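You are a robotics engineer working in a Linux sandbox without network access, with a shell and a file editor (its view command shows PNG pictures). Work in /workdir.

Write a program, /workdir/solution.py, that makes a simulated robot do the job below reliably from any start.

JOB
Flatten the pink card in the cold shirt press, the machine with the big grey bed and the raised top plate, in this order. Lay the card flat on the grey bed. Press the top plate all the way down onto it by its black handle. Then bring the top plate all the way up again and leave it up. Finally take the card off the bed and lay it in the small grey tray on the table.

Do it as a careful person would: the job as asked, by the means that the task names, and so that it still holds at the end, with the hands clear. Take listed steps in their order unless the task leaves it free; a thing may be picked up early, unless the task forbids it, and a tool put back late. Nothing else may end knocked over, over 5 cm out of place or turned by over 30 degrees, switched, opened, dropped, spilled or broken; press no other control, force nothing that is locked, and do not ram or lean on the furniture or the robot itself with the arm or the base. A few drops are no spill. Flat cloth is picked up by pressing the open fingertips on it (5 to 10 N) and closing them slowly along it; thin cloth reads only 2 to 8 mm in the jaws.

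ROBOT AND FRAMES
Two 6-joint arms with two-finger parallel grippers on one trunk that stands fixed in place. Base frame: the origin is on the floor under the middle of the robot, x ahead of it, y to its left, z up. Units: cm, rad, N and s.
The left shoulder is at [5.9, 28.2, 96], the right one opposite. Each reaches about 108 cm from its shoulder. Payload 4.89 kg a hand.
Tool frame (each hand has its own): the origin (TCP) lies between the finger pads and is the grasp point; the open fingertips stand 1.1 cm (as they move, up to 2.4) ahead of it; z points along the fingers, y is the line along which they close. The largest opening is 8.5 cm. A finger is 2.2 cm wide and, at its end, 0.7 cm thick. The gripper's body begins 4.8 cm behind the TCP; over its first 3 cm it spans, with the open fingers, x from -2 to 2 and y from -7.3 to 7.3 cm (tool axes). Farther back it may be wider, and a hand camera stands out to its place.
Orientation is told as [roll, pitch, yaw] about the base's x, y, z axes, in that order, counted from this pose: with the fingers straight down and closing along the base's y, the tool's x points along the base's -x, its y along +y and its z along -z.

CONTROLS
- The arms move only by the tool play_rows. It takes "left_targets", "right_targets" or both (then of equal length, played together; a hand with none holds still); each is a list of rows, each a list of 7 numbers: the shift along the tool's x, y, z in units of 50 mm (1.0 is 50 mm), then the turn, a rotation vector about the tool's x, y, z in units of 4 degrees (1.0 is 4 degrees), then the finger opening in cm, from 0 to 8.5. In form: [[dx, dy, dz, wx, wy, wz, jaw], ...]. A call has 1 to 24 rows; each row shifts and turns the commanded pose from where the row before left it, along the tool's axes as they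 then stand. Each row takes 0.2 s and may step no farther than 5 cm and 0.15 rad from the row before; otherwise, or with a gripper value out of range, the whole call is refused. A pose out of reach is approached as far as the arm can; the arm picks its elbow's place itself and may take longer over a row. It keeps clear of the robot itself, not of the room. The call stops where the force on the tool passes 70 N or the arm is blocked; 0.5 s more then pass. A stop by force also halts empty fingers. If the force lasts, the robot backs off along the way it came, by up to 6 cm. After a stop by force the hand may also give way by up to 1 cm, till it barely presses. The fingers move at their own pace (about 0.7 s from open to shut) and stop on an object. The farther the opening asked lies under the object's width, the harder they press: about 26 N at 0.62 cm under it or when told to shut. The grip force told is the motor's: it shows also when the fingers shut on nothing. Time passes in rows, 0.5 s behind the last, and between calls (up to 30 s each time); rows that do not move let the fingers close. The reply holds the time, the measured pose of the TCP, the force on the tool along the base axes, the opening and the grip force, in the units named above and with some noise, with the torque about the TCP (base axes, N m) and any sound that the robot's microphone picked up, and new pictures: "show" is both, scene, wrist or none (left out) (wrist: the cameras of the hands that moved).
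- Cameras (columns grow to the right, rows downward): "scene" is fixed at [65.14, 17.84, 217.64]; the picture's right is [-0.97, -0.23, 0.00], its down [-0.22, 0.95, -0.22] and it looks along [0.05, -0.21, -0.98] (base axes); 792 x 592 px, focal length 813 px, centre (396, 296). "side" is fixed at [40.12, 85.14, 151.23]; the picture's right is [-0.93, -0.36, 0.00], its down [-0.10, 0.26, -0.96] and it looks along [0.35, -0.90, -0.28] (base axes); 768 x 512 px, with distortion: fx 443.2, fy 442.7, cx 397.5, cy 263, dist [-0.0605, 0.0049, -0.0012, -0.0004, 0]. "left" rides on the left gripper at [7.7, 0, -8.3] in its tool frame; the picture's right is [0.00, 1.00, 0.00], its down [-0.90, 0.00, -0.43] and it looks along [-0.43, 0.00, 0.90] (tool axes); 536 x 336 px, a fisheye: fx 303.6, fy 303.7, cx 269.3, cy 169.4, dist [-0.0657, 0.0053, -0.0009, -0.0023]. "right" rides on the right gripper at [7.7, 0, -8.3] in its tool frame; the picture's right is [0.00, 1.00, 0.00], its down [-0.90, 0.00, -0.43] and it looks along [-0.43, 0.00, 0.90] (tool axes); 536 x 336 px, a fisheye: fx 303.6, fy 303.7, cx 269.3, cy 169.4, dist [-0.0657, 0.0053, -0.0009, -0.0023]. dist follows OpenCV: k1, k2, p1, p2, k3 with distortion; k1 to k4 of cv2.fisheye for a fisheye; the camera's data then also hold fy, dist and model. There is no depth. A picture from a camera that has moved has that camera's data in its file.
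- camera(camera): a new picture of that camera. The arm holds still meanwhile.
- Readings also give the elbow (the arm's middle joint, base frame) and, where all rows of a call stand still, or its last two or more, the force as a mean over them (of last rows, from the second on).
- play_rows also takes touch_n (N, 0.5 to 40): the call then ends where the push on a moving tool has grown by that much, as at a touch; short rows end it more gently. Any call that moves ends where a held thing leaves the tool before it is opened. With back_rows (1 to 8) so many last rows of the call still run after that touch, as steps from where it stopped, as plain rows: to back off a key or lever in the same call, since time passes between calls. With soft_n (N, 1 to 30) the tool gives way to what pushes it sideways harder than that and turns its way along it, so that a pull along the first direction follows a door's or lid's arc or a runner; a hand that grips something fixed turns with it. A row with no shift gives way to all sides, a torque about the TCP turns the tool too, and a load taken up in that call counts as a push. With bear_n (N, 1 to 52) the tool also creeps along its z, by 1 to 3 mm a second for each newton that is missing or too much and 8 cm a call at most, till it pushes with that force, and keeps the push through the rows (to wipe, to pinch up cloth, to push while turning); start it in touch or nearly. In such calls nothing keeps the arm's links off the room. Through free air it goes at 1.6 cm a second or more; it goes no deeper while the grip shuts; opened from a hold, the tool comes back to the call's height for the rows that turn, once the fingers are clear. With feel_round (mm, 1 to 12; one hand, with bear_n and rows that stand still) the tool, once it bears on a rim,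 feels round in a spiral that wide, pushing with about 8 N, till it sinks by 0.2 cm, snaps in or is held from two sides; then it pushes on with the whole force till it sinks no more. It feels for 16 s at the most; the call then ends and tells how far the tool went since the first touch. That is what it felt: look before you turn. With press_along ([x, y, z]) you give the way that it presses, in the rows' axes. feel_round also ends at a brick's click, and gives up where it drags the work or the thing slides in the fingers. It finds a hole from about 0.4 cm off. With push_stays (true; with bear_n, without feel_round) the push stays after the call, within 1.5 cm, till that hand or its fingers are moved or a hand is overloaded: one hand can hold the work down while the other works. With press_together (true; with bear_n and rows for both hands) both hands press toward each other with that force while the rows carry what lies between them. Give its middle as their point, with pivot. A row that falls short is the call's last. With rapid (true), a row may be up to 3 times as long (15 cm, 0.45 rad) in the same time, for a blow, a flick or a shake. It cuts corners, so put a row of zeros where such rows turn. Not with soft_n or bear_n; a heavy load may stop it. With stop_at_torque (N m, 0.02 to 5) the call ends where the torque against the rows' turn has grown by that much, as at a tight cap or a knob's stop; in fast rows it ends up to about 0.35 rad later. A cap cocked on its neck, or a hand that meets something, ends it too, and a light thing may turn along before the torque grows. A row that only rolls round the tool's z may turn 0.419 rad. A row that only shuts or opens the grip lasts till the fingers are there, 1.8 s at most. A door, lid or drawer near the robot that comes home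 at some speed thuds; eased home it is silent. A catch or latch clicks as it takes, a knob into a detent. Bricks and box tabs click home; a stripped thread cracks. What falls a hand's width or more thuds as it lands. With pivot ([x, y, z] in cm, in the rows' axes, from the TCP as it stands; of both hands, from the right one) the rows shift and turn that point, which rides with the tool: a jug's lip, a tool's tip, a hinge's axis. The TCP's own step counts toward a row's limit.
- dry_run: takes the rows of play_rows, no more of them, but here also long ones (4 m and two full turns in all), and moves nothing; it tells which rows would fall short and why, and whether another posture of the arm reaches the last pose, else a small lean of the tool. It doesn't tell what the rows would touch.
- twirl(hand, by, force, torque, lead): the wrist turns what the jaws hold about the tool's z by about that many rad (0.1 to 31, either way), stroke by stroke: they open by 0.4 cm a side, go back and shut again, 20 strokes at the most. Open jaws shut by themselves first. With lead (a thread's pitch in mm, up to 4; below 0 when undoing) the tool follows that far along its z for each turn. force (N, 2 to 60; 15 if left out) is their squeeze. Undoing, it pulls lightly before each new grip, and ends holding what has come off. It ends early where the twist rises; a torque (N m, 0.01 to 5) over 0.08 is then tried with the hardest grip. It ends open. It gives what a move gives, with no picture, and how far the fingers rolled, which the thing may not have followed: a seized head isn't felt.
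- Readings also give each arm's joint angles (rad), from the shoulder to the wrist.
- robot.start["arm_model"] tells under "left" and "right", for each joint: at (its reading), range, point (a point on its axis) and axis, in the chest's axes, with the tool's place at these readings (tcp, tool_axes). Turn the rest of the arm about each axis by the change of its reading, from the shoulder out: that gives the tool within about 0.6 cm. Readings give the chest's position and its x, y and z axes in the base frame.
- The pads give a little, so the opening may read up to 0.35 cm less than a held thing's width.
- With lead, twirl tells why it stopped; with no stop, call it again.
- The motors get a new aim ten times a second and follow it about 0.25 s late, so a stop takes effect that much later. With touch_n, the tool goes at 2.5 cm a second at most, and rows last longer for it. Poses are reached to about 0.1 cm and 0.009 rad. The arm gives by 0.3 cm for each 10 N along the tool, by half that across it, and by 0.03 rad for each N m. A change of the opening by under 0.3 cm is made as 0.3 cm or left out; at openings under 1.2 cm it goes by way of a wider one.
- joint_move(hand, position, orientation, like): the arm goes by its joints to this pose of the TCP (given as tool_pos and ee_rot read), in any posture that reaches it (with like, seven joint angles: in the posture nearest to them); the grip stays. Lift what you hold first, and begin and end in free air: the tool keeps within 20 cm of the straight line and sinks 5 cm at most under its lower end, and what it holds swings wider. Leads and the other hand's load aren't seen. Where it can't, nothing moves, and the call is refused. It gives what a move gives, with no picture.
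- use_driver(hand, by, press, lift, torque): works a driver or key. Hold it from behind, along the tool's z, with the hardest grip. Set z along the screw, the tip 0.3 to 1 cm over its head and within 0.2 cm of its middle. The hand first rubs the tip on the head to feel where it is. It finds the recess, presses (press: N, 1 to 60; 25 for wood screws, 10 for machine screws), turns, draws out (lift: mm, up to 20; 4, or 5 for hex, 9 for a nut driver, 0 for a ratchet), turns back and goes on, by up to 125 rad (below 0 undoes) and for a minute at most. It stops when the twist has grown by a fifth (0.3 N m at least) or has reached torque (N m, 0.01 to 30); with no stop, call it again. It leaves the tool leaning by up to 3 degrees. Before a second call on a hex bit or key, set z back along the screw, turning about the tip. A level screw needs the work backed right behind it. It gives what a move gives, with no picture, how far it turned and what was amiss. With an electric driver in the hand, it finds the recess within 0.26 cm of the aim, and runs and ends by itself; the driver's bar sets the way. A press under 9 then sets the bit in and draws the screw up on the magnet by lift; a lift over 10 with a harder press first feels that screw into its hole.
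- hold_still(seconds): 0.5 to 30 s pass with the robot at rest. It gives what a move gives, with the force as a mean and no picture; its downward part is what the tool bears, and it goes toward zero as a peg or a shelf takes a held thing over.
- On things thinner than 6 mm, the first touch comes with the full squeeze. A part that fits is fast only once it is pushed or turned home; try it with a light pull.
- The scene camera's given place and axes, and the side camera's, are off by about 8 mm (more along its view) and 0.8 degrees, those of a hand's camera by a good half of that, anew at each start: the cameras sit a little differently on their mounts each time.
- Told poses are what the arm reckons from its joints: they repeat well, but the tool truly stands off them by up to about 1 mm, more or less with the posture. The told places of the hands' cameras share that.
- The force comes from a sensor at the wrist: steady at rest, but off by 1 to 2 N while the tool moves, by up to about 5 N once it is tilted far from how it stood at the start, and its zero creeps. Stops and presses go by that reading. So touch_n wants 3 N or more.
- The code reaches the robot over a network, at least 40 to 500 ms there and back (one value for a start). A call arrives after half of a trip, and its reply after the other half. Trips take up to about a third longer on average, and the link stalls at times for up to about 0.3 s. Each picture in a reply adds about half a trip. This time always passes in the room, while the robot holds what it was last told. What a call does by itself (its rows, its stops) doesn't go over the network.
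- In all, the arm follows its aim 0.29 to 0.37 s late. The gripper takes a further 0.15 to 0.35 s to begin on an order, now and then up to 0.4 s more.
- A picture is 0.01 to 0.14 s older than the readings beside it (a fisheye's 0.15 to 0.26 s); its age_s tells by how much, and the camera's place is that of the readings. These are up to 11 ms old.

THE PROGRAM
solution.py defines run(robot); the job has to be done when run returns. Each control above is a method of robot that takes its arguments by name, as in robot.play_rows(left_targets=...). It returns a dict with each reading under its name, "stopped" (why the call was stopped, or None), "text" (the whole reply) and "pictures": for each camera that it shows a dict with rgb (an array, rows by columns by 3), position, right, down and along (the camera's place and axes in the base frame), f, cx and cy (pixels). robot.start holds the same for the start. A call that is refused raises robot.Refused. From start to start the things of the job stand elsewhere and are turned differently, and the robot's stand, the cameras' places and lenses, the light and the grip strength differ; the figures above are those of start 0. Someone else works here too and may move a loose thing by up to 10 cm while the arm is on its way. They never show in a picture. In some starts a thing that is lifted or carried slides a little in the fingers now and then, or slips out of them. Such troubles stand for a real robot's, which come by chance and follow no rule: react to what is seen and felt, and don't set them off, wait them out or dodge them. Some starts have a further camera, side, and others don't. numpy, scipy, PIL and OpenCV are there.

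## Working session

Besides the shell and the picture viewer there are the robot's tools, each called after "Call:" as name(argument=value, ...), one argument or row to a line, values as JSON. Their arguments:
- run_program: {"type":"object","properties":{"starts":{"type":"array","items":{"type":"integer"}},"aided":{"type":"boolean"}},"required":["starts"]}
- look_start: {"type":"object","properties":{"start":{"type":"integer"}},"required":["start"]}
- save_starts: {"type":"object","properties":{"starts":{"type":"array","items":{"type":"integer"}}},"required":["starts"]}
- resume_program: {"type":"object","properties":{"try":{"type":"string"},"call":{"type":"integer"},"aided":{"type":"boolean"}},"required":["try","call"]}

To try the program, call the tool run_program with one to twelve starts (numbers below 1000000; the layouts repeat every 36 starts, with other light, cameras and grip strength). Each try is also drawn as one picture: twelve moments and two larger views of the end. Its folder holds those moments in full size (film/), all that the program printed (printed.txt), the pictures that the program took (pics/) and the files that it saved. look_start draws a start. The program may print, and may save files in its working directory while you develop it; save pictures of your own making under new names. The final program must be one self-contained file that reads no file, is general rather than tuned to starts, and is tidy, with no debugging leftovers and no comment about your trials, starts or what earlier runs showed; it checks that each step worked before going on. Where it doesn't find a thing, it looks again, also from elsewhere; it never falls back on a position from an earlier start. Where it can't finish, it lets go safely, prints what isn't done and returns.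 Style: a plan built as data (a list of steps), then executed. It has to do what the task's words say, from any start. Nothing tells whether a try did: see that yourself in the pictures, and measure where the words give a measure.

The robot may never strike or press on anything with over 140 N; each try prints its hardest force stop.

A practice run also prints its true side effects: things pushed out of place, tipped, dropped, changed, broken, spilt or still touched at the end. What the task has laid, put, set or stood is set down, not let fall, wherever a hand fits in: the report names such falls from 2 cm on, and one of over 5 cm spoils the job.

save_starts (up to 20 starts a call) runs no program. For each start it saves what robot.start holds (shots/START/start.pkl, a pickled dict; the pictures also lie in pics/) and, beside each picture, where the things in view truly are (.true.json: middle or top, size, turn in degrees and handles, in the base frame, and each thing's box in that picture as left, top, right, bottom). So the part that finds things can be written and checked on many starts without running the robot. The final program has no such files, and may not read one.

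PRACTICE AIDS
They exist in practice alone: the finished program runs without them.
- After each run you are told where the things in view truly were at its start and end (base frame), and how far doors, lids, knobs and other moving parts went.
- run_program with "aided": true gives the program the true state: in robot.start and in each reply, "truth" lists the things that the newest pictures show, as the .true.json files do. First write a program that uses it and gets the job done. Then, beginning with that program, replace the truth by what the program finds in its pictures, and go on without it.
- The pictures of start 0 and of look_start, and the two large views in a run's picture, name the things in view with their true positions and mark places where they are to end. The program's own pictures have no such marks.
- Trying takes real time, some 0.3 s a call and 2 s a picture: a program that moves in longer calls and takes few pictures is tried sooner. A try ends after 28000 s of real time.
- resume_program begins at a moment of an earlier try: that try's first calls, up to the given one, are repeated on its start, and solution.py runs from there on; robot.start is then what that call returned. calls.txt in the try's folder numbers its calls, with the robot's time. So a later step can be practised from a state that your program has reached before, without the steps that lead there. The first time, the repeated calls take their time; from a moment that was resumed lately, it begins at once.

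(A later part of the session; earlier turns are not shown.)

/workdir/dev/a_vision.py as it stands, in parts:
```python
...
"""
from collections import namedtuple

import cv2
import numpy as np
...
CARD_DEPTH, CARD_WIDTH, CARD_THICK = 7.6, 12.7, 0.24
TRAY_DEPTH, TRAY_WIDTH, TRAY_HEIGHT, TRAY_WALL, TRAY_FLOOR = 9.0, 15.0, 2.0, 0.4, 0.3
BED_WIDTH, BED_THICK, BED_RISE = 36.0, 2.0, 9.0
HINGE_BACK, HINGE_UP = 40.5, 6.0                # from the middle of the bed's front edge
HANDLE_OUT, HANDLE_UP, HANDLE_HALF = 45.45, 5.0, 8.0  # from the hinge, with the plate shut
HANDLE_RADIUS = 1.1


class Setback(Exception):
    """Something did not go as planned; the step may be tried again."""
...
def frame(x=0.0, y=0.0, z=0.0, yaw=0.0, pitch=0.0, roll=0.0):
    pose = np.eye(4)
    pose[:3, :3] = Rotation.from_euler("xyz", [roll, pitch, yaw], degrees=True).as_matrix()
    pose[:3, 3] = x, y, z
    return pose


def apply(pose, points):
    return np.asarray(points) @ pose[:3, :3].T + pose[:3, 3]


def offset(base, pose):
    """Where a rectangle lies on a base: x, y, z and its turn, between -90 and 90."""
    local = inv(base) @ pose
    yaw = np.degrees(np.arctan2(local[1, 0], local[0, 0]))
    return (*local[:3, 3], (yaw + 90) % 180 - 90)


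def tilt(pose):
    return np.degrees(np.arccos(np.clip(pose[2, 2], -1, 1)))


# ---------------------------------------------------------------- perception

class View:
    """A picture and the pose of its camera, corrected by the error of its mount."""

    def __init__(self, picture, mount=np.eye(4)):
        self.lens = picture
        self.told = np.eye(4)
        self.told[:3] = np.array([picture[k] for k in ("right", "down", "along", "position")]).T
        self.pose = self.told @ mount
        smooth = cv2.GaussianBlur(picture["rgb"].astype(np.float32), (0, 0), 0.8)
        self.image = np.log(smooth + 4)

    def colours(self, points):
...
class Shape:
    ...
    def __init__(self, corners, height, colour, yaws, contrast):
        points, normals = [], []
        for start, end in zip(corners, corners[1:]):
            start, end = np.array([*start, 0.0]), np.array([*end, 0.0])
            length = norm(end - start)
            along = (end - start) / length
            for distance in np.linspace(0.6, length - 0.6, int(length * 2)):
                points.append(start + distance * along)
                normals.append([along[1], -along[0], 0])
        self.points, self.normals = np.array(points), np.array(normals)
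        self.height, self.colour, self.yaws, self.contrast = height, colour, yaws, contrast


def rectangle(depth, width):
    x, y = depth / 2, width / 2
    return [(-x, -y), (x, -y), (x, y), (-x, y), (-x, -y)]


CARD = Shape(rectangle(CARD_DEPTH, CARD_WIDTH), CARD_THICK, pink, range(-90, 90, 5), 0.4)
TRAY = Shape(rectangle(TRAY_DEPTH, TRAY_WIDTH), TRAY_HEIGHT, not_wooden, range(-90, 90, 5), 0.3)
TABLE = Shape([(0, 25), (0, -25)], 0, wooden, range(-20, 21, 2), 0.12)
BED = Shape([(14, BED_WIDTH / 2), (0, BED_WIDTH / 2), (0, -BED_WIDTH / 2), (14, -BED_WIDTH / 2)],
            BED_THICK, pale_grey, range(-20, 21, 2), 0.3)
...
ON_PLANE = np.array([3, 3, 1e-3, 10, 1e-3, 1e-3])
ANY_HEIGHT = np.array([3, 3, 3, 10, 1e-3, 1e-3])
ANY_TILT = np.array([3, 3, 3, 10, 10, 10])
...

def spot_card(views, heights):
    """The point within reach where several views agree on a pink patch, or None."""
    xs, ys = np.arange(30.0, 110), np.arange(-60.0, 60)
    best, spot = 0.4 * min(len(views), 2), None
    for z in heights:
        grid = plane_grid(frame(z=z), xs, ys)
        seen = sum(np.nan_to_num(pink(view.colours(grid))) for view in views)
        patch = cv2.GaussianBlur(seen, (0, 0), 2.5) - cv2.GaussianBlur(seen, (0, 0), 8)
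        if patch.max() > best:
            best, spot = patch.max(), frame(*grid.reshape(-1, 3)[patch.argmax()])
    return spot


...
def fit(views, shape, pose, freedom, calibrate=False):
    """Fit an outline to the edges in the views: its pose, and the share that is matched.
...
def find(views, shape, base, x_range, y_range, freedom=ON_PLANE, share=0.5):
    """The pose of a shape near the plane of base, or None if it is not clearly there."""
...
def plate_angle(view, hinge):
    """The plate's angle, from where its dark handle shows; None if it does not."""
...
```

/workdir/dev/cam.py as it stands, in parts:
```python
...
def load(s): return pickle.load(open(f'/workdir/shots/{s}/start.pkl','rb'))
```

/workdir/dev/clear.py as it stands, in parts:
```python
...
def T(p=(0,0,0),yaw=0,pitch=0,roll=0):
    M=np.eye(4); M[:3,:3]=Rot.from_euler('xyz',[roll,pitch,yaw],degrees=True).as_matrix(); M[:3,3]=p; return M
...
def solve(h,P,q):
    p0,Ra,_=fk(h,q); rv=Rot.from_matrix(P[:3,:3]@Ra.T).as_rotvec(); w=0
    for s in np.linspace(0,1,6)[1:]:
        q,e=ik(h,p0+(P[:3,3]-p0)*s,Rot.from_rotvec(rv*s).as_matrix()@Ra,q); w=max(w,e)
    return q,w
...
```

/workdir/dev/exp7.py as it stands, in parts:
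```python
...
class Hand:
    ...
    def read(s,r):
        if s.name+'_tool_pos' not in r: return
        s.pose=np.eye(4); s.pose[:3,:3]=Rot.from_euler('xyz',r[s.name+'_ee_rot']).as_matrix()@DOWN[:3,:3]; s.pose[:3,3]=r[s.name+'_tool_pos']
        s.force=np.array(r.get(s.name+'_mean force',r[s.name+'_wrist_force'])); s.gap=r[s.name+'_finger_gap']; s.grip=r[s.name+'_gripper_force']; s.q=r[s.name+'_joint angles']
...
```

View /workdir/dev/m1.png

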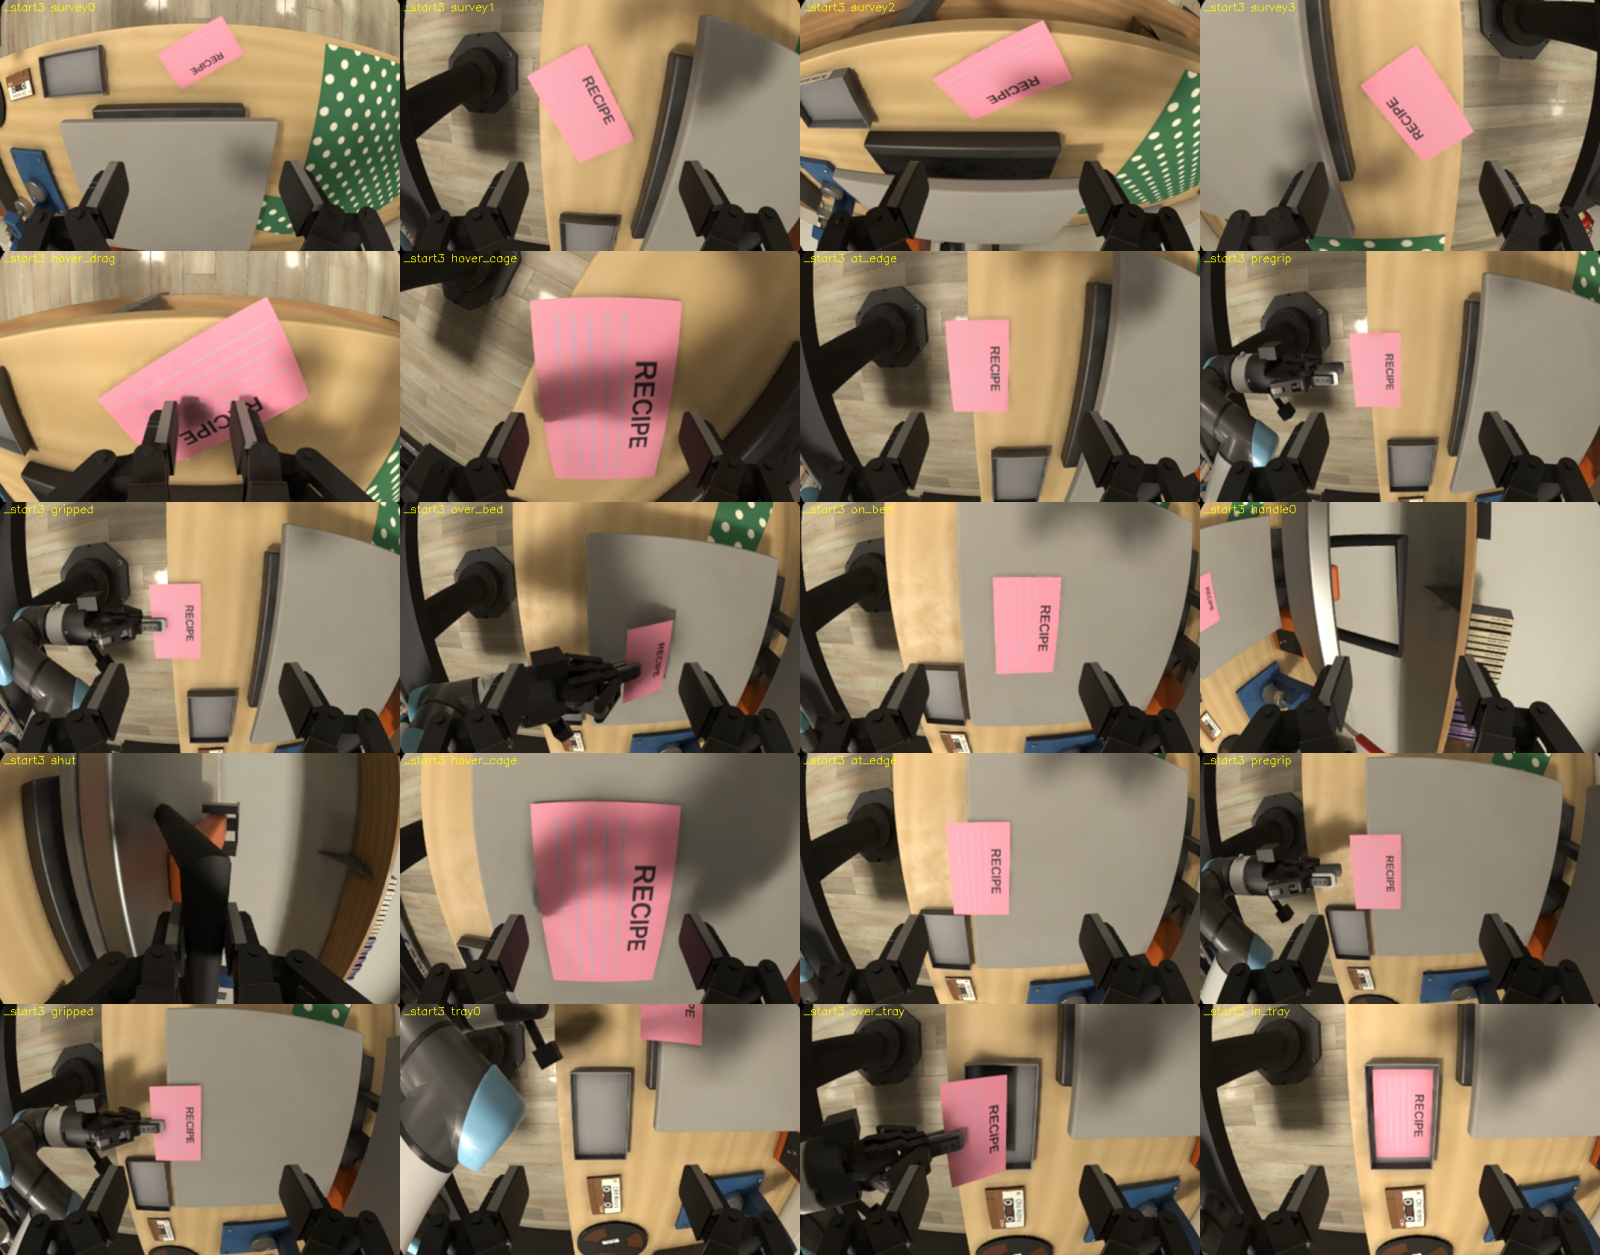

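```bash
cd /workdir; cat > dev/b_motion.py <<'E'


# ---------------------------------------------------------------- motion

LEFT, RIGHT = 1, -1
OPEN, NARROW, AJAR, SHUT = 8.5, 3.0, 1.4, 0.0   # openings of the jaws
DOWN = np.diag([-1.0, 1, -1, 1])                # the tool with its fingers straight down


def level(side, pitch):
    """The tool pointing ahead and down by pitch, one jaw over the other, its camera to a side."""
    return frame(pitch=pitch - 90) @ frame(yaw=-90 * side) @ DOWN


def over(pose, height, back=0.0, aside=0.0, yaw=-90.0, lean=0.0):
    """The tool above a thing; its camera faces along yaw."""
    return frame(*pose[:3, 3], yaw=yaw) @ frame(-back, aside, height, pitch=lean) @ DOWN


def to_vector(pose):
    return np.r_[pose[:3, 3], Rotation.from_matrix((pose @ DOWN)[:3, :3]).as_rotvec()]


def to_pose(vector):
    pose = frame(*vector[:3])
    pose[:3, :3] = Rotation.from_rotvec(vector[3:]).as_matrix()
    return pose @ DOWN


class Hand:
    """One arm. Each move starts from the measured pose, so errors do not add up."""

    def __init__(self, robot, readings, name):
        self.robot, self.readings, self.name, self.jaw = robot, readings, name, OPEN

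    def reading(self, key):
        return np.array(self.readings[f"{self.name}_{key}"])

    @property
    def pose(self):
        roll, pitch, yaw = np.degrees(self.reading("ee_rot"))
        return frame(*self.reading("tool_pos"), yaw, pitch, roll) @ DOWN

    def holds(self, thickness):
        return self.jaw == SHUT and 0.4 * thickness < self.reading("finger_gap") < thickness + 0.6

    def move(self, *poses, step=2.5, turn=0.12, jaw=None, rest=1, **options):
        """Go through the poses in rows of at most step and turn; True if a touch ended it."""
        self.jaw = self.jaw if jaw is None else jaw
        path = [self.pose]
        for pose in poses:
            start, end = to_vector(path[-1]), to_vector(pose)
            count = np.ceil(max(norm((end - start)[:3]) / step, norm((end - start)[3:]) / turn))
            path += [to_pose(vector) for vector in np.linspace(start, end, int(count) + 1)[1:]]
        path += path[-1:] * rest
        rows = []
        for before, after in zip(path, path[1:]):
            change = inv(before) @ after
            spin = Rotation.from_matrix(change[:3, :3]).as_rotvec(degrees=True)
            rows.append(np.r_[change[:3, 3] / 5, spin / 4, self.jaw].tolist())
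        for first in range(0, len(rows), 24):
            targets = {f"{self.name}_targets": rows[first:first + 24]}
            reply = self.robot.play_rows(**targets, **options)
            self.readings.update(reply)
            if "as much as was asked" in (reply["stopped"] or ""):
                return True
            if reply["stopped"] or "out of reach" in reply["text"]:
                raise Setback(reply["stopped"] or f"the {self.name} hand could not reach")
        return False

    def shift(self, x=0.0, y=0.0, z=0.0, **options):
        return self.move(frame(x, y, z) @ self.pose, **options)

    def withdraw(self, distance, **options):
        return self.move(self.pose @ frame(z=-distance), **options)

    def take_posture(self, pose, joints):
        angles = Rotation.from_matrix((pose @ DOWN)[:3, :3]).as_euler("xyz")
        self.readings.update(self.robot.joint_move(
            hand=self.name, position=pose[:3, 3].tolist(), orientation=angles.tolist(), like=joints))


# ---------------------------------------------------------------- the job

LEFT_REST = frame(50, 34, 120) @ DOWN
RIGHT_REST = frame(44, -36, 112) @ level(RIGHT, 20)
RIGHT_POSTURE = [-0.07, -0.41, 0, 2.12, -0.22, -1.5, 1.55]   # wrist above the tool, clear of tops
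LOOKOUTS = [frame(52, y, 118) @ DOWN for y in (28, 8, -12, 44)]
TRIES = 4

EDGE_X = 1.1            # the card's middle lies this far inside an edge when it is taken
TURN_X = 5.0            # there is room to turn the card this far inside the table's edge
ROOM_X = 9.0            # an upright hand fits this far inside an edge
CARRY_PITCH, TRAY_PITCH = 25.0, 30.0
GRIP_ASIDE = 5.0        # each hand takes the handle this far from its middle
CATCH_SHARE = 40.0      # what the right hand bears of the pull that frees the catch


class Job:
    """What is known of the scene, and the actions that the plan is made of."""

    def __init__(self, robot):
        self.robot, self.readings = robot, dict(robot.start)
        self.left = Hand(robot, self.readings, "left")
        self.right = Hand(robot, self.readings, "right")
        self.mount = np.eye(4)                      # the error of the left camera's mount
        self.table = self.bed = self.hinge = None   # table and bed: the middles of their front edges
        self.card = self.tray = None
        self.top, self.flat = None, False           # what the card lies on, and how
        self.held = None                            # the card in the right tool's frame
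        self.plate = self.plate_up = None           # the plate's angle, now and when raised

    # ---- looking

    def travel(self, goal, jaw=OPEN):
        """Take the left hand to a pose, passing well above the bed and the table."""
        ground = self.card if self.table is None else self.table
        clear = 0 if ground is None else ground[2, 3] + BED_RISE + 5
        ends = [frame(z=max(clear - pose[2, 3], 0)) @ pose for pose in (self.left.pose, goal)]
        self.left.move(*ends, goal, jaw=jaw)

    def look(self, viewpoint=None):
        if viewpoint is not None:
            if self.bed is not None:
                viewpoint = frame(min(self.bed[0, 3] + 4 - viewpoint[0, 3], 0)) @ viewpoint
            self.travel(viewpoint)
        self.readings.update(self.robot.hold_still(seconds=0.5))
        return View(self.robot.camera(camera="left")["pictures"]["left"], self.mount)

    def spot_card(self):
        """Roughly where the card is, from the fixed camera and from one lookout after another."""
        for lookout in LOOKOUTS:
            views = [self.look(lookout), View(self.robot.camera(camera="scene")["pictures"]["scene"])]
            spot = spot_pink(views)
            if spot is not None:
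                return spot
        raise Setback("the card is not in sight")

    def find_card_and_table(self):
        """See the card from four sides, which also gives the table and the camera's mount."""
        self.card = self.spot_card()
        views = [self.look(over(self.card, 26, yaw=0))]
        card = find(views, CARD, self.card, (-12, 12), (-12, 12), ANY_HEIGHT)
        if card is None:
            raise Setback("the card is not where it showed")
        views += [self.look(over(card, 16, back=2, aside=2, yaw=-85)),
                  self.look(over(card, 16, back=5, aside=8, yaw=0, lean=-25)),
                  self.look(over(card, 16, back=2, aside=-2, yaw=85))]
        card, share = fit(views, CARD, card, ANY_HEIGHT, calibrate=True)
        if share < 0.8:
            raise Setback("the views of the card disagree")
        self.card, self.mount = card, inv(views[0].told) @ views[0].pose
        table = find(views[1::2], TABLE, frame(*card[:3, 3]) @ frame(z=-CARD_THICK),
                     (-20, 0), (0, 0.5), share=0.3)
        if table is None:
            raise Setback("the table's edge is not in sight")
        self.table = table

    def find_bed(self):
        plane = self.table @ frame(z=BED_RISE)
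        for y in (0, 12, -12):
            views = [self.look(over(plane @ frame(8, y), 17, yaw=0))]
            bed = find(views, BED, plane, (5, 30), (-25, 25))
            if bed is None:
                continue
            views.append(self.look(over(bed, 14, back=4, aside=3)))
            bed, share = fit(views, BED, bed, ON_PLANE)
            if share > 0.4:
                self.bed, self.hinge = bed, bed @ frame(HINGE_BACK, 0, HINGE_UP)
                self.table = self.table @ frame(y=offset(self.table, bed)[1])
                return
        raise Setback("the bed is not in sight")

    def find_tray(self):
        plane = self.table @ frame(z=TRAY_HEIGHT)
        for y in (-6, 10, -14, 26):
            view = self.look(over(plane @ frame(4, y), 22, yaw=0))
            tray = find([view], TRAY, plane, (3, 22), (y - 30, y + 30), share=0.3)
            if tray is not None and self.see_tray(self.look(over(tray, 13, back=4)), tray, 0.5):
                return
        raise Setback("the tray is not in sight")

    def see_tray(self, view, near, share):
        tray = find([view], TRAY, near, (-11, 11), (-11, 11), share=share)
        if tray is not None:
            self.tray = self.table @ frame(*offset(self.table, tray))
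        return tray is not None

    def find_handle(self):
        """Measure the plate's angle from in front of the raised handle."""
        self.travel(LEFT_REST)
        for distance in (15, 20, 11):
            self.left.move(self.handle_pose(LEFT, PLATE_RAISED) @ frame(z=-distance))
            angle = plate_angle(self.look(), self.hinge)
            if angle is not None:
                self.left.move(LEFT_REST)
                self.plate = angle
                self.plate_up = self.plate_up or angle
                return
        raise Setback("the handle is not in sight")

    def find_card(self):
        """Look at the card from right above; where it is gone, search for it. Gives the view."""
        for _ in range(TRIES):
            before = self.card
            view = self.look(over(before, 14))
            for top in (self.table, self.bed):
                plane = top @ frame(*offset(top, before)[:2], CARD_THICK)
                card = find([view], CARD, plane, (-12, 12), (-12, 12), ANY_TILT)
                if card is not None:
                    break
            self.card = self.spot_card() if card is None else card
            if card is not None and distance(card, before) < 3:
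                self.top = self.bed if offset(self.table, card)[2] > BED_RISE / 2 else self.table
                self.flat = abs(corners(self.top, card)[:, 2]).max() < 1.5
                if self.flat:
                    x, y, _, yaw = offset(self.top, card)
                    self.card, _ = fit([view], CARD, self.top @ frame(x, y, CARD_THICK, yaw), ON_PLANE)
                return view
        raise Setback("the card could not be seen clearly")

    def card_stayed(self):
        card, share = fit([self.look()], CARD, self.card, ON_PLANE if self.flat else ANY_TILT)
        return share > 0.25 and distance(card, self.card) < 0.8

    def check_scene(self):
        if any(thing is None for thing in (self.card, self.bed, self.tray, self.plate)):
            raise Setback("not everything was found")

    # ---- sliding the card with the left hand

    def press_down(self, spot, jaw, force):
        """Set the fingertips down at or beside the card, unless it has been moved meanwhile."""
        self.travel(frame(z=4.2) @ spot @ DOWN, jaw)
        if not self.card_stayed():
            return False
        if not self.left.shift(z=-4.2, step=0.4, touch_n=3):
            raise Setback("the fingertips met nothing")
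        self.left.move(rest=3, bear_n=force)
        return True

    def drag_card(self, goal, force=6):
        x, y, z, _ = offset(self.top, self.card)
        if self.press_down(self.top @ frame(np.clip(x, 3, ROOM_X), y, z), NARROW, force):
            way = (goal - self.card)[:2, 3]
            self.left.shift(*way, step=0.7, bear_n=force)
            self.left.shift(z=2)
            self.card = frame(*way) @ self.card

    def push_card(self):
        """Square the card between the open fingers and push it part way over the edge."""
        x, y, _, yaw = offset(self.top, self.card)
        square = 90 if yaw < -8 else -90
        if self.press_down(self.top @ frame(x, y, yaw=square + yaw), OPEN, 4):
            z = offset(self.top, self.left.pose)[2]
            overshoot = -16 * np.sign(yaw) if abs(yaw) > 3 else 0
            end = EDGE_X - (OPEN - CARD_DEPTH) / 2
            stages = [(x, square + overshoot), (x, square), (end, square), (EDGE_X, square)]
            self.left.move(*[self.top @ frame(x, y, z, yaw) @ DOWN for x, yaw in stages],
                           step=0.4, turn=0.08, bear_n=4)
            self.left.shift(z=3, step=1)
            self.card = self.top @ frame(EDGE_X, y, CARD_THICK)

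    def slide_to_edge(self):
        """Slide the card until it lies square, juts over the edge and is clear of the tray."""
        for _ in range(2 * TRIES):
            self.find_card()
            if self.in_tray(self.card[None, :3, 3]):
                raise Setback("the card lies on the tray")
            x, y, _, yaw = offset(self.top, self.card)
            lane, room = 0, ROOM_X + 0.5
            if self.top is self.table:
                lane, room = max(offset(self.table, self.tray)[1] + 20, 0), TURN_X + 1.2
            in_lane = self.flat and abs(y - lane) < 3
            if in_lane and abs(x - EDGE_X) < 0.5 and abs(yaw) < 6:
                return
            if in_lane and (EDGE_X if abs(yaw) < 3 else TURN_X - 1) < x < room:
                self.push_card()
            else:
                self.drag_card(self.top @ frame(TURN_X, lane))
        raise Setback("the card would not come to the edge")

    # ---- carrying the card with the right hand

    def grip_card(self):
        """Take the jutting side of the card by its faces."""
        x, y, _, yaw = offset(self.top, self.card)
        grip = self.top @ frame(-2.85, y, 0.3) @ level(RIGHT, 0)
        self.travel(over(self.card, 16, back=13, aside=2))
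        self.right.move(frame(-4, -6, 8) @ grip @ frame(z=-4), grip @ frame(z=-4), jaw=NARROW)
        if not self.card_stayed():
            raise Setback("the card was moved")
        if self.right.move(grip, step=0.6, touch_n=5):
            self.right.withdraw(0.4)
        self.right.move(jaw=SHUT)
        if not self.right.holds(CARD_THICK):
            raise Setback("the jaws missed the card")
        self.held = inv(grip) @ self.top @ frame(x, y, 0.3 + CARD_THICK / 2, yaw)
        self.right.shift(z=1)
        self.travel(LEFT_REST)

    def carry(self, *edges, pitch=CARRY_PITCH, **options):
        """Take the card's lowered far edge through these poses; True if a touch ended it."""
        hold = frame(pitch=pitch) @ frame(-CARD_DEPTH / 2, 0, CARD_THICK) @ inv(self.held)
        try:
            touched = self.right.move(*[edge @ hold for edge in edges], **{"step": 2, **options})
        finally:
            self.card = self.right.pose @ self.held
        if not self.right.holds(CARD_THICK):
            raise Setback("the card slipped out")
        return touched

    def release_card(self):
        """With the far edge resting, let the card slide gently off the lower finger."""
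        self.right.move(jaw=AJAR)
        self.right.withdraw(3.5, step=0.5)
        self.retire_right()

    def lay_on_bed(self):
        _, y, z, _ = offset(self.bed, self.right.pose @ self.held)
        if z < 0:
            self.carry(self.bed @ frame(-7, y, max(z, 3 - BED_RISE)), self.bed @ frame(-4.5, y, 1.5))
        self.carry(self.bed @ frame(12, 0, 1.5))
        if not self.carry(self.bed @ frame(12, 0, -1.5), step=0.3, touch_n=3):
            raise Setback("the card did not meet the bed")
        self.release_card()

    def check_on_bed(self):
        self.find_card()
        x, y, _ = corners(self.bed, self.card).T
        if self.top is not self.bed or not self.flat or x.min() < 1 or abs(y).max() > BED_WIDTH / 2 - 1:
            raise Setback("the card does not lie flat on the bed")

    def tray_floor(self, x, z):
        return self.tray @ frame(x, 0, z + TRAY_FLOOR - TRAY_HEIGHT)

    def see_held_card(self, view):
        """Measure again how the card sits in the fingers."""
        card = find([view], CARD, self.right.pose @ self.held, (-3, 3), (-3, 3), share=0.4)
        if card is None:
            raise Setback("the held card is not in sight")
        self.held = self.held @ frame(*offset(self.right.pose @ self.held, card))

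    def hover_over_tray(self):
        """Bring the card just above the tray, and measure both in one picture."""
        _, y, z, _ = offset(self.bed, self.right.pose @ self.held)
        if z > -BED_RISE / 2:
            self.carry(self.bed @ frame(-4.5, y, z), pitch=0)
        self.carry(self.bed @ frame(-4.5, y, 4.5 - BED_RISE))
        for _ in range(TRIES):
            before = self.tray
            self.carry(self.tray_floor(0.6, 3.2), pitch=TRAY_PITCH)
            view = self.look(over(self.tray, 17, back=9, aside=2))
            self.see_held_card(view)
            if not self.see_tray(view, before, 0.3):
                break
            if distance(self.tray, before) < 1.5:
                return
            self.travel(LEFT_REST)
        raise Setback("the tray is not under the card")

    def lay_in_tray(self):
        wall = TRAY_DEPTH / 2 - TRAY_WALL - 0.2
        self.carry(self.tray_floor(wall - 0.7, 2.5), self.tray_floor(wall - 0.7, 0.6),
                   self.tray_floor(wall, 0.5), pitch=TRAY_PITCH, step=0.6)
        if not self.carry(self.tray_floor(wall, -1), pitch=TRAY_PITCH, step=0.2, touch_n=3):
            raise Setback("the card did not meet the tray")
        self.release_card()
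        self.card = self.tray_floor(0, CARD_THICK)

    def in_tray(self, points):
        return (abs(apply(inv(self.tray), points)[:, :2]) < (TRAY_DEPTH / 2, TRAY_WIDTH / 2)).all()

    def check_in_tray(self):
        """See that the card lies on the tray's floor; off the rim it is nudged in."""
        for _ in range(TRIES):
            self.see_tray(self.find_card(), self.tray, 0.3)
            if self.flat and self.in_tray(corners(np.eye(4), self.card)):
                return
            if not self.in_tray(self.card[None, :3, 3]):
                break
            self.drag_card(self.tray, force=4)
        raise Setback("the card does not lie in the tray")

    # ---- working the press

    def handle_pose(self, side, angle):
        """A hand on the handle, turned inward so that there is room for the other."""
        bar = apply(frame(pitch=angle), (-HANDLE_OUT, side * GRIP_ASIDE, HANDLE_UP))
        return self.hinge @ frame(*bar) @ level(side, 12 + angle / 3) @ frame(pitch=-15)

    def felt_angle(self):
        x, _, z, _ = offset(self.hinge, self.left.pose)
        return np.degrees(np.arctan2(z, -x) - np.arctan2(HANDLE_UP, HANDLE_OUT))

    def grip_handle(self):
        if self.left.holds(2 * HANDLE_RADIUS):
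            return
        grip = self.handle_pose(LEFT, self.plate)
        self.travel(LEFT_REST)
        self.left.move(grip @ frame(z=-15), grip @ frame(z=-6), jaw=6)
        if self.left.move(grip, step=0.6, touch_n=8):
            raise Setback("the fingers bumped into the handle")
        self.left.move(jaw=SHUT)
        if not self.left.holds(2 * HANDLE_RADIUS):
            raise Setback("the jaws missed the handle")

    def turn_plate(self, angle, **options):
        """Lead the handle along its arc; True if a touch ended it."""
        start = self.left.pose @ inv(self.handle_pose(LEFT, self.plate))
        angles = np.linspace(self.plate, angle, int(abs(angle - self.plate) / 2) + 2)[1:]
        touched = self.left.move(*[start @ self.handle_pose(LEFT, a) for a in angles], **options)
        self.plate = self.felt_angle() if touched else angle
        if not self.left.holds(2 * HANDLE_RADIUS):
            raise Setback("the handle slipped out")
        return touched

    def shut_plate(self):
        self.turn_plate(3)
        if not self.turn_plate(-2.5, step=0.2, touch_n=18):
            raise Setback("the plate did not meet the bed")

    def check_plate_down(self):
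        if self.plate > 1.2:
            raise Setback("the plate is not all the way down")

    def free_catch(self):
        """The catch holds harder than one grip can pull, so the right hand lifts from below."""
        if self.plate > 3:
            return
        hook = self.handle_pose(RIGHT, self.plate) @ frame(z=1)
        hook = frame(z=OPEN / 2 - HANDLE_RADIUS - 0.6) @ hook
        self.right.move(hook @ frame(z=-10), hook @ frame(z=-5), jaw=OPEN)
        if self.right.move(hook, step=0.6, touch_n=8):
            raise Setback("the fingers bumped into the handle")
        idle, lift = self.right.reading("wrist_force"), 0
        try:
            while norm(self.right.reading("wrist_force") - idle) < CATCH_SHARE and lift < 3.5:
                self.right.shift(z=0.5, step=0.25, rest=2)
                lift += 0.5
            self.turn_plate(5.5, step=0.3)
        finally:
            self.right.shift(z=-lift, step=0.5)
        self.retire_right()

    def raise_plate(self):
        self.turn_plate(min(self.plate, self.plate_up - 8))
        self.turn_plate(self.plate_up - 2)
        self.turn_plate(self.plate_up + 3, step=0.2, touch_n=8)
        self.retire_left()

    def check_plate_up(self):
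        if self.plate > self.plate_up - 10:
            self.find_handle()
        if self.plate < self.plate_up - 0.8:
            raise Setback("the plate is not all the way up")

    # ---- making ready and clearing away

    def ready_right(self):
        if distance(self.right.pose, RIGHT_REST) > 3:
            self.right.take_posture(RIGHT_REST, RIGHT_POSTURE)

    def retire_right(self):
        if distance(self.right.pose, RIGHT_REST) > 3:
            self.right.move(self.right.pose @ frame(z=-11), RIGHT_REST)

    def retire_left(self):
        if self.left.jaw == SHUT:
            if self.left.holds(2 * HANDLE_RADIUS):
                self.plate = self.felt_angle()
            self.left.move(jaw=6)
        if tilt(self.left.pose @ DOWN) > 45 and distance(self.left.pose, self.hinge) < 55:
            self.left.withdraw(12)
        self.travel(LEFT_REST)

    def let_go(self):
        """Free both hands and bring them to rest; a card that is held goes back on the bed."""
        with suppress(Setback):
            self.retire_left()
        with suppress(Setback):
            if self.right.holds(CARD_THICK):
                self.lay_on_bed()
        with suppress(Setback):
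            if self.right.holds(CARD_THICK):
                self.right.shift(z=-2 * BED_RISE, step=0.4, touch_n=4)
                self.release_card()
            self.right.move(jaw=max(self.right.jaw, AJAR))
            self.retire_right()

    def check_hands_clear(self):
        if max(distance(self.left.pose, LEFT_REST), distance(self.right.pose, RIGHT_REST)) > 3:
            raise Setback("the hands are not clear")


# ---------------------------------------------------------------- the plan

Step = namedtuple("Step", "goal actions check")

PLAN = [
    Step("find the card, the press and the tray",
         [Job.ready_right, Job.find_card_and_table, Job.find_bed, Job.find_tray, Job.find_handle],
         Job.check_scene),
    Step("lay the card flat on the bed",
         [Job.slide_to_edge, Job.grip_card, Job.lay_on_bed],
         Job.check_on_bed),
    Step("press the top plate all the way down",
         [Job.grip_handle, Job.shut_plate],
         Job.check_plate_down),
    Step("bring the top plate all the way up",
         [Job.grip_handle, Job.free_catch, Job.raise_plate],
         Job.check_plate_up),
    Step("lay the card in the tray",
         [Job.find_tray, Job.slide_to_edge, Job.grip_card, Job.hover_over_tray, Job.lay_in_tray],
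         Job.check_in_tray),
    Step("move the hands clear",
         [Job.let_go],
         Job.check_hands_clear),
]


def perform(job, actions):
    """Do the actions in turn. After a setback, let go safely and give False."""
    try:
        for action in actions:
            action(job)
    except (Setback, job.robot.Refused) as setback:
        print(f"Setback in {action.__name__}: {setback}")
        job.let_go()
        return False
    return True


def run(robot):
    job = Job(robot)
    for index, step in enumerate(PLAN):
        for _ in range(TRIES):
            perform(job, step.actions)
            if perform(job, [step.check]):
                break
        else:
            print("Not done: " + "; ".join(rest.goal for rest in PLAN[index:]) + ".")
            return
    print("Done: the card was pressed and lies in the tray.")
E
python3 - <<'E'
import re
p='/workdir/dev/a_vision.py'; s=open(p).read()
s=s.replace("from collections import namedtuple\n","from collections import namedtuple\nfrom contextlib import suppress\n")
s=s.replace("HANDLE_OUT, HANDLE_UP, HANDLE_HALF = 45.45, 5.0, 8.0  # from the hinge, with the plate shut\nHANDLE_RADIUS = 1.1\n",
"HANDLE_OUT, HANDLE_UP = 45.45, 5.0              # from the hinge, with the plate shut\nHANDLE_RADIUS, PLATE_RAISED = 1.1, 55.0\n")
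s=s.replace('''def tilt(pose):
    return np.degrees(np.arccos(np.clip(pose[2, 2], -1, 1)))
''','''def tilt(pose):
    return np.degrees(np.arccos(np.clip(pose[2, 2], -1, 1)))


def distance(one, other):
    return norm((one - other)[:3, 3])


def rectangle(depth, width):
    x, y = depth / 2, width / 2
    return [(-x, -y), (x, -y), (x, y), (-x, y), (-x, -y)]


def corners(base, card):
    """The card's corners, seen from a base."""
    return apply(inv(base) @ card, [(x, y, 0) for x, y in rectangle(CARD_DEPTH, CARD_WIDTH)])
''')
s=s.replace('''def rectangle(depth, width):
    x, y = depth / 2, width / 2
    return [(-x, -y), (x, -y), (x, y), (-x, y), (-x, -y)]


CARD =''','CARD =')
s=s.replace("for distance in np.linspace(0.6, length - 0.6, int(length * 2)):\n                points.append(start + distance * along)","for part in np.linspace(0.6, length - 0.6, int(length * 2)):\n                points.append(start + part * along)")
s=s.replace("def spot_card(views, heights):","def spot_pink(views):").replace("    best, spot = 0.4 * min(len(views), 2), None\n    for z in heights:","    best, spot = 0.4 * len(views), None\n    for z in range(66, 106):")
open(p,'w').write(s)
E
sed -i 's/for distance in (15, 20, 11):/for standoff in (15, 20, 11):/; s/PLATE_RAISED) @ frame(z=-distance))/PLATE_RAISED) @ frame(z=-standoff))/; s/def withdraw(self, distance, \*\*options)/def withdraw(self, length, **options)/; s/self.pose @ frame(z=-distance), \*\*options/self.pose @ frame(z=-length), **options/' dev/b_motion.py
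cat dev/t1.py; cat > dev/t1.py <<'E'
import sys,glob,json,pickle; sys.path.insert(0,'dev')
from a_vision import *
for s in range(36):
    d=pickle.load(open(f'shots/{s}/start.pkl','rb')); c=[t for t in json.load(open(glob.glob(f'shots/{s}/pics/*scene.true.json')[0]))['things'] if t['name']=='tape log card'][0]['centre']
    p=spot_pink([View(d['pictures'][k]) for k in('left','scene')])
    print(s,None if p is None else (p[:3,3]-c).round(1),end='; ')
E
python3 dev/t1.py
```

```text
import sys,glob,time; sys.path.insert(0,'dev')
from a_vision import *
from cam import load; from summ import truth; from show import views as vw
np.set_printoptions(precision=2,suppress=True,linewidth=200)
E=[]
for s in range(36):
    d=load(s); t=truth(s); c=np.array(t['tape log card']['centre']); t0=time.time()
    r=[]
    for names in (('scene','left','right'),('left','right'),('scene','left')):
        p=spot_card([View(d['pictures'][k]) for k in names],np.arange(65,110))
        r.append(p[:3,3]-c if p is not None else np.full(3,99))
    p=spot_card([View(d['pictures']['scene'])],[86,95]); r.append(p[:3,3]-c if p is not None else np.full(3,99))
    E.append(r)
E=np.array(E); print(time.time()-t0); print(abs(E).max(0)); print(np.where(abs(E).max(2)>4))
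0 [ 0.8  0.1 -1.1]; 1 [ 1.  -0.7 -3.1]; 2 [ 3.5 -3.1 -6.1]; 3 [ 2.8 -1.2 -7.1]; 4 [ 0.5 -0.4 -1.1]; 5 [-0.2 -0.5 -0.1]; 6 [ 0.8 -0.7 -1.1]; 7 [ 0.4  0.1 -0.1]; 8 [1.  0.5 0.9]; 9 [-1.   0.8  2.9]; 10 [ 1.8 -2.3 -5.1]; 11 [ 1.4 -1.1 -3.1]; 12 [ 0.5 -1.5 -1.1]; 13 [ 1.3 -0.7 -3.1]; 14 [-1.1 -0.1  0.9]; 15 [-0.4  0.6  0.9]; 16 [-0.4 -1.5  0.9]; 17 [ 0.6 -1.6 -3.1]; 18 [-1.3  2.7  3.9]; 19 [-0.3  1.2  1.9]; 20 [-1.6  1.2  2.9]; 21 [-0.8 -0.7 -0.1]; 22 [0.1 0.4 1.9]; 23 [ 0.6  0.1 -2.1]; 24 [-0.5 -0.3  0.9]; 25 [0.1 0.6 1.9]; 26 [0.8 0.4 0.9]; 27 [0.3 0.7 0.9]; 28 [0.4 0.6 0.9]; 29 [-0.8 -0.5 -1.1]; 30 [-1.1  0.8  1.9]; 31 [0.4 0.4 0.9]; 32 [ 1.1 -0.1 -2.1]; 33 [-0.5  1.2  1.9]; 34 [ 0.8 -1.3 -2.1]; 35 [-1.1 -0.1  0.9]; 
```

```bash
cd /workdir; wc -l dev/a_vision.py dev/b_motion.py; grep -n "spot_pink\|LOOKOUTS\|def distance\|def corners\|suppress" dev/a_vision.py dev/b_motion.py; sed -n '/def spot_card/,/not in sight")/p' dev/b_motion.py
```

```text
  284 dev/a_vision.py
  544 dev/b_motion.py
  828 total
dev/a_vision.py:9:from contextlib import suppress
dev/a_vision.py:55:def distance(one, other):
dev/a_vision.py:64:def corners(base, card):
dev/a_vision.py:166:def spot_pink(views):
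dev/b_motion.py:88:LOOKOUTS = [frame(52, y, 118) @ DOWN for y in (28, 8, -12, 44)]
dev/b_motion.py:132:        for lookout in LOOKOUTS:
dev/b_motion.py:134:            spot = spot_pink(views)
dev/b_motion.py:479:        with suppress(Setback):
dev/b_motion.py:481:        with suppress(Setback):
dev/b_motion.py:484:        with suppress(Setback):
    def spot_card(self):
        """Roughly where the card is, from the fixed camera and from one lookout after another."""
        for lookout in LOOKOUTS:
            views = [self.look(lookout), View(self.robot.camera(camera="scene")["pictures"]["scene"])]
            spot = spot_pink(views)
            if spot is not None:
                return spot
        raise Setback("the card is not in sight")
```

```bash
cd /workdir; python3 - <<'E'
import sys; sys.path.insert(0,'dev')
from clear import *
# reach map of the upright left tool
for z in (99,102,106,109,112,116,118):
    row=[]
    for x in (52,64,74,79):
        for yaw in (0,-90,90):
            q=QL; lim=None
            q,_=solve('left',T((x,20,z),yaw=yaw)@DOWN,q)
            for y in range(20,-50,-4):
                q,e=solve('left',T((x,y,z),yaw=yaw)@DOWN,q)
                if e>0.05: break
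                lim=y
            if yaw==0: row.append((x,lim))
            break
    print(z,row)
E
```

```text
99 [(52, -32), (64, -24), (74, -12), (79, -4)]
102 [(52, -28), (64, -20), (74, -12), (79, -4)]
106 [(52, -28), (64, -20), (74, -8), (79, 0)]
109 [(52, -28), (64, -16), (74, -4), (79, 4)]
112 [(52, -24), (64, -16), (74, -4), (79, 8)]
116 [(52, -20), (64, -12), (74, 4), (79, 12)]
118 [(52, -20), (64, -8), (74, 4), (79, 16)]
```

```bash
cd /workdir; python3 - <<'E'
p='/workdir/dev/b_motion.py'; s=open(p).read()
s=s.replace('''LOOKOUTS = [frame(52, y, 118) @ DOWN for y in (28, 8, -12, 44)]
''','''LOOKOUTS = [(28, -4), (-20, 12), (46, 14)]                   # pairs of places to look from, in y
''')
s=s.replace('''        """Roughly where the card is, from the fixed camera and from one lookout after another."""
        for lookout in LOOKOUTS:
            views = [self.look(lookout), View(self.robot.camera(camera="scene")["pictures"]["scene"])]
            spot = spot_pink(views)
''','''        """Roughly where the card is, from the fixed camera and from two lookouts."""
        for pair in LOOKOUTS:
            self.travel(LEFT_REST)
            views = [View(self.robot.camera(camera="scene")["pictures"]["scene"])]
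            spot = spot_pink(views + [self.look(frame(54, y, 118) @ DOWN) for y in pair])
''')
s=s.replace('''            self.travel(viewpoint)
''','''            self.travel(within_reach(viewpoint))
''')
s=s.replace('''def to_vector(pose):''','''def within_reach(pose):
    """An upright pose of the left hand, drawn toward the shoulder as far as the arm needs."""
    way = pose[:2, 3] - LEFT_SHOULDER
    excess = max(norm(way) - (109 - pose[2, 3] / 3), 0)
    return frame(*(-excess * way / norm(way))) @ pose


def to_vector(pose):''')
s=s.replace('''DOWN = np.diag([-1.0, 1, -1, 1])                # the tool with its fingers straight down
''','''DOWN = np.diag([-1.0, 1, -1, 1])                # the tool with its fingers straight down
LEFT_SHOULDER = (5.9, 28.2)
''')
open(p,'w').write(s)
p='/workdir/dev/a_vision.py'; s=open(p).read()
s=s.replace("best, spot = 0.4 * len(views), None","best, spot = 0.8, None")
open(p,'w').write(s)
E
cat > dev/z_dev.py <<'E'


# ---------------------------------------------------------------- DEV ONLY
import pickle, functools, traceback
np.set_printoptions(precision=2, suppress=True, linewidth=220)
_F = open("log.txt", "w"); _VIEWS = []; _TRUTH = {}; _STACK = []; _JOB = []
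def _log(*a): print(*a, file=_F, flush=True)
class _Spy:
    def __init__(s, robot):
        s._r = robot; s.start = robot.start; s.Refused = robot.Refused; s.n = 0; s._take(robot.start)
    def _take(s, r):
        for t in r.get("truth") or []: _TRUTH[t["name"] + ("/top" if "top" in t else "")] = t
    def __getattr__(s, name):
        def call(**kw):
            r = getattr(s._r, name)(**kw); s.n += 1; s._take(r); where = _STACK[-1] if _STACK else ""
            if name == "camera":
                j = _JOB[0]
                _VIEWS.append(dict(tag=f"{s.n}", where=where, cam=kw["camera"], pic=r["pictures"][kw["camera"]], truth=dict(_TRUTH), mount=j.mount.copy(), left=j.left.pose, right=j.right.pose))
                _log(f"#{s.n} {where} CAM {kw['camera']}")
            elif name != "hold_still":
                h = "right" if "right_targets" in kw or kw.get("hand") == "right" else "left"
                extra = [l for l in r["text"].split("\n") if not l.startswith(("time", "left_", "right_", "chest", "stopped", "stops so far")) and "joints allow" not in l]
                st = r["stopped"] or ""
                opts = {k: v for k, v in kw.items() if k in ("touch_n", "bear_n")}
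                o = "left" if h == "right" else "right"
                both = f" {o}F={np.array(r[o + '_wrist_force'])}" if where in ("free_catch", "turn_plate") and o + "_wrist_force" in r else ""
                _log(f"#{s.n} {where} t={r['time']:.0f} {h[0]} p={np.array(r[h + '_tool_pos'])} F={np.array(r[h + '_wrist_force'])} gap={r[h + '_finger_gap']} g={r[h + '_gripper_force']}{both}", *opts.items(), "TOUCH" if "as much as" in st else st, *extra)
            return r
        return call
def _true():
    o = {}
    k = _TRUTH.get("tape log card")
    if k: o["card"] = frame(k["centre"][0], k["centre"][1], k["centre"][2] + 0.14, yaw=k["yaw"] + 90)
    k = _TRUTH.get("blank badge tray")
    if k: o["tray"] = frame(k["centre"][0], k["centre"][1], k["centre"][2] + 1, yaw=k["yaw"] + 90)
    k = _TRUTH.get("shirt press bed/top")
    if k: o["bed"] = frame(*np.array(k["top"]) - [17, 0, 0]); o["table"] = o["bed"] @ frame(-14, 0, -9)
    return o
_SHOW = dict(find_card_and_table="card table", find_bed="bed table", find_tray="tray", find_card="card", see_tray="tray", see_held_card="held", find_handle="plate", check_plate_down="plate", spot_card="")
def _wrap(name, f):
    @functools.wraps(f)
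    def g(self, *a, **k):
        if not _JOB: _JOB.append(self)
        _STACK.append(name)
        try: res = f(self, *a, **k)
        except Setback as e: _log("SETBACK", name, e); raise
        finally: _STACK.pop()
        T = _true()
        for what in _SHOW.get(name, "").split():
            if what == "plate": _log("   == plate %.2f" % self.plate, "true", _TRUTH.get("shirt press platen", {}).get("now")); continue
            est = self.right.pose @ self.held if what == "held" else getattr(self, what)
            if est is None: continue
            t = T.get("card" if what == "held" else what)
            _log("   ==", what, np.array(offset(np.eye(4), est)), "err", None if t is None else np.array(offset(t, est)), ("flat", self.flat) if name == "find_card" else "")
        if name in ("spot_card", "card_stayed"): _log("   ==", name, res if name == "card_stayed" else res[:3, 3])
        return res
    return g
for _n, _f in list(vars(Job).items()):
    if callable(_f) and not _n.startswith("_") and _n not in ("travel", "look", "carry", "handle_pose", "felt_angle", "tray_floor", "in_tray"):
        setattr(Job, _n, _wrap(_n, _f))
PLAN = [Step(s.goal, [getattr(Job, a.__name__) for a in s.actions], getattr(Job, s.check.__name__)) for s in PLAN]
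_fit, _search = fit, search
def _nm(shape): return {id(CARD): "card", id(TRAY): "tray", id(BED): "bed", id(TABLE): "table"}[id(shape)]
def fit(views, shape, pose, freedom, calibrate=False):
    p, m = _fit(views, shape, pose, freedom, calibrate)
    _log("      fit", _nm(shape), len(views), "share %.2f" % m, np.array(offset(np.eye(4), p)), "tilt %.1f" % tilt(p)); return p, m
def search(views, shape, *a):
    c, p = _search(views, shape, *a); _log("      search", _nm(shape), "contrast %.2f" % c); return c, p
_run = run
def run(robot):
    try: _run(_Spy(robot))
    except Exception: _log(traceback.format_exc()); raise
    finally: pickle.dump(_VIEWS, open("views.pkl", "wb"))
E
cat > dev/build.sh <<'E'
#!/bin/bash
cd /workdir
if [ "$1" = clean ]; then cat dev/a_vision.py dev/b_motion.py > solution.py; else cat dev/a_vision.py dev/b_motion.py dev/z_dev.py $1 > solution.py; fi
python3 -m py_compile solution.py && rm -rf __pycache__ && wc -l solution.py
E
chmod +x dev/build.sh; dev/build.sh
```

```text
910 solution.py
```

Call:
run_program(
  starts=[5,2],
  aided=true,
)

```text
start 5: the program ran to its end; ended at 483 s after 250 calls; force stops 0; side effects: none; picture: runs/011_start5/film.png
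truly, at the start (base frame, cm): tape log card middle [61.2, 15.5, 86.1], turned 133.0 degrees; shirt press bed top [87.0, 9.0, 95.0], turned -90.0 degrees; shirt press platen middle [95.1, 9.0, 117.4], turned to 55.0 degrees (shut 0.0, open 55.0); blank badge tray top [63.0, -10.0, 86.3], turned -90.0 degrees; old notes cassette middle [64.0, -27.0, 86.4], turned -85.0 degrees; badge press lever middle [92.5, -31.0, 126.8], turned to -0.0 degrees (shut 0.0, open 60.0); scrap tape reel middle [66.0, -44.0, 86.5], turned 15.0 degrees; blank badge tray middle [63.0, -10.0, 87.0], turned -90.0 degrees
truly, at the end (base frame, cm): tape log card middle [78.1, 8.9, 95.1], turned 89.0 degrees; shirt press bed top [87.0, 9.0, 95.0], turned -90.0 degrees; shirt press platen middle [95.1, 9.0, 117.4], turned to 55.0 degrees (shut 0.0, open 55.0); blank badge tray top [63.0, -10.0, 86.3], turned -90.0 degrees; old notes cassette middle [64.0, -27.0, 86.4], turned -85.0 degrees; scrap tape reel middle [66.0, -44.0, 86.5], turned 15.0 degrees; blank badge tray middle [63.0, -10.0, 87.0], turned -90.0 degrees; bulk eraser switch middle [76.0, -54.0, 90.3], turned to -0.0 degrees (shut 0.0, open 50.0); sticky tape reel middle [66.2, -64.0, 86.5], turned 25.0 degrees
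truly, parts that move: shirt press platen turns from 0 (shut) to 55 (open) degrees: 55 at the start, 55 to 55 on the way, 55 at the end; badge press lever turns from 0 (shut) to 60 (open) degrees: -0 at the start, -0 to -0 on the way, -0 at the end; bulk eraser switch turns from 0 (shut) to 50 (open) degrees: -0 at the start, -0 to -0 on the way, -0 at the end; shirt press switch turns from 0 (shut) to 50 (open) degrees: -0 at the start, -0 to -0 on the way, -0 at the end; badge press ram slides from 0 (shut) to 52 (open) mm: 0 at the start, 0 to 0 on the way, 0 at the end
Setback in check_on_bed: the card does not lie flat on the bed
Setback in slide_to_edge: the card would not come to the edge
Setback in check_on_bed: the card does not lie flat on the bed
Setback in slide_to_edge: the card would not come to the edge
Setback in check_on_bed: the card does not lie flat on the bed
Setback in slide_to_edge: the card would not come to the edge
Setback in check_on_bed: the card does not lie flat on the bed
Not done: lay the card flat on the bed; press the top plate all the way down; bring the top plate all the way up; lay the card in the tray; move the hands clear.

start 2: the program ran to its end; ended at 551 s after 252 calls; force stops 0; side effects: none; picture: runs/011_start2/film.png
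truly, at the start (base frame, cm): tape log card middle [62.5, 8.1, 86.1], turned -10.0 degrees; shirt press bed top [87.0, -1.0, 95.0], turned -90.0 degrees; shirt press platen middle [95.1, -1.0, 117.4], turned to 55.0 degrees (shut 0.0, open 55.0); blank badge tray top [63.0, -20.0, 86.3], turned -90.0 degrees; blank badge tray middle [63.0, -20.0, 87.0], turned -90.0 degrees; old notes cassette middle [64.0, -37.0, 86.4], turned -85.0 degrees; badge press lever middle [92.5, -41.0, 126.8], turned to -0.0 degrees (shut 0.0, open 60.0)
truly, at the end (base frame, cm): tape log card middle [77.8, -1.1, 95.1], turned -92.0 degrees; shirt press bed top [87.0, -1.0, 95.0], turned -90.0 degrees; shirt press platen middle [95.1, -1.0, 117.4], turned to 55.0 degrees (shut 0.0, open 55.0); blank badge tray top [63.0, -20.0, 86.3], turned -90.0 degrees; old notes cassette middle [64.0, -37.0, 86.4], turned -85.0 degrees; blank badge tray middle [63.0, -20.0, 87.0], turned -90.0 degrees; scrap tape reel middle [66.0, -54.0, 86.5], turned 15.0 degrees
truly, parts that move: shirt press platen turns from 0 (shut) to 55 (open) degrees: 55 at the start, 55 to 55 on the way, 55 at the end; badge press lever turns from 0 (shut) to 60 (open) degrees: -0 at the start, -0 to -0 on the way, -0 at the end; badge press ram slides from 0 (shut) to 52 (open) mm: 0 at the start, 0 to 0 on the way, 0 at the end; shirt press switch turns from 0 (shut) to 50 (open) degrees: -0 at the start, -0 to -0 on the way, -0 at the end
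Setback in check_on_bed: the card does not lie flat on the bed
Setback in slide_to_edge: the card would not come to the edge
Setback in check_on_bed: the card does not lie flat on the bed
Setback in slide_to_edge: the card would not come to the edge
Setback in check_on_bed: the card does not lie flat on the bed
Setback in slide_to_edge: the card would not come to the edge
Setback in check_on_bed: the card does not lie flat on the bed
Not done: lay the card flat on the bed; press the top plate all the way down; bring the top plate all the way up; lay the card in the tray; move the hands clear.
```

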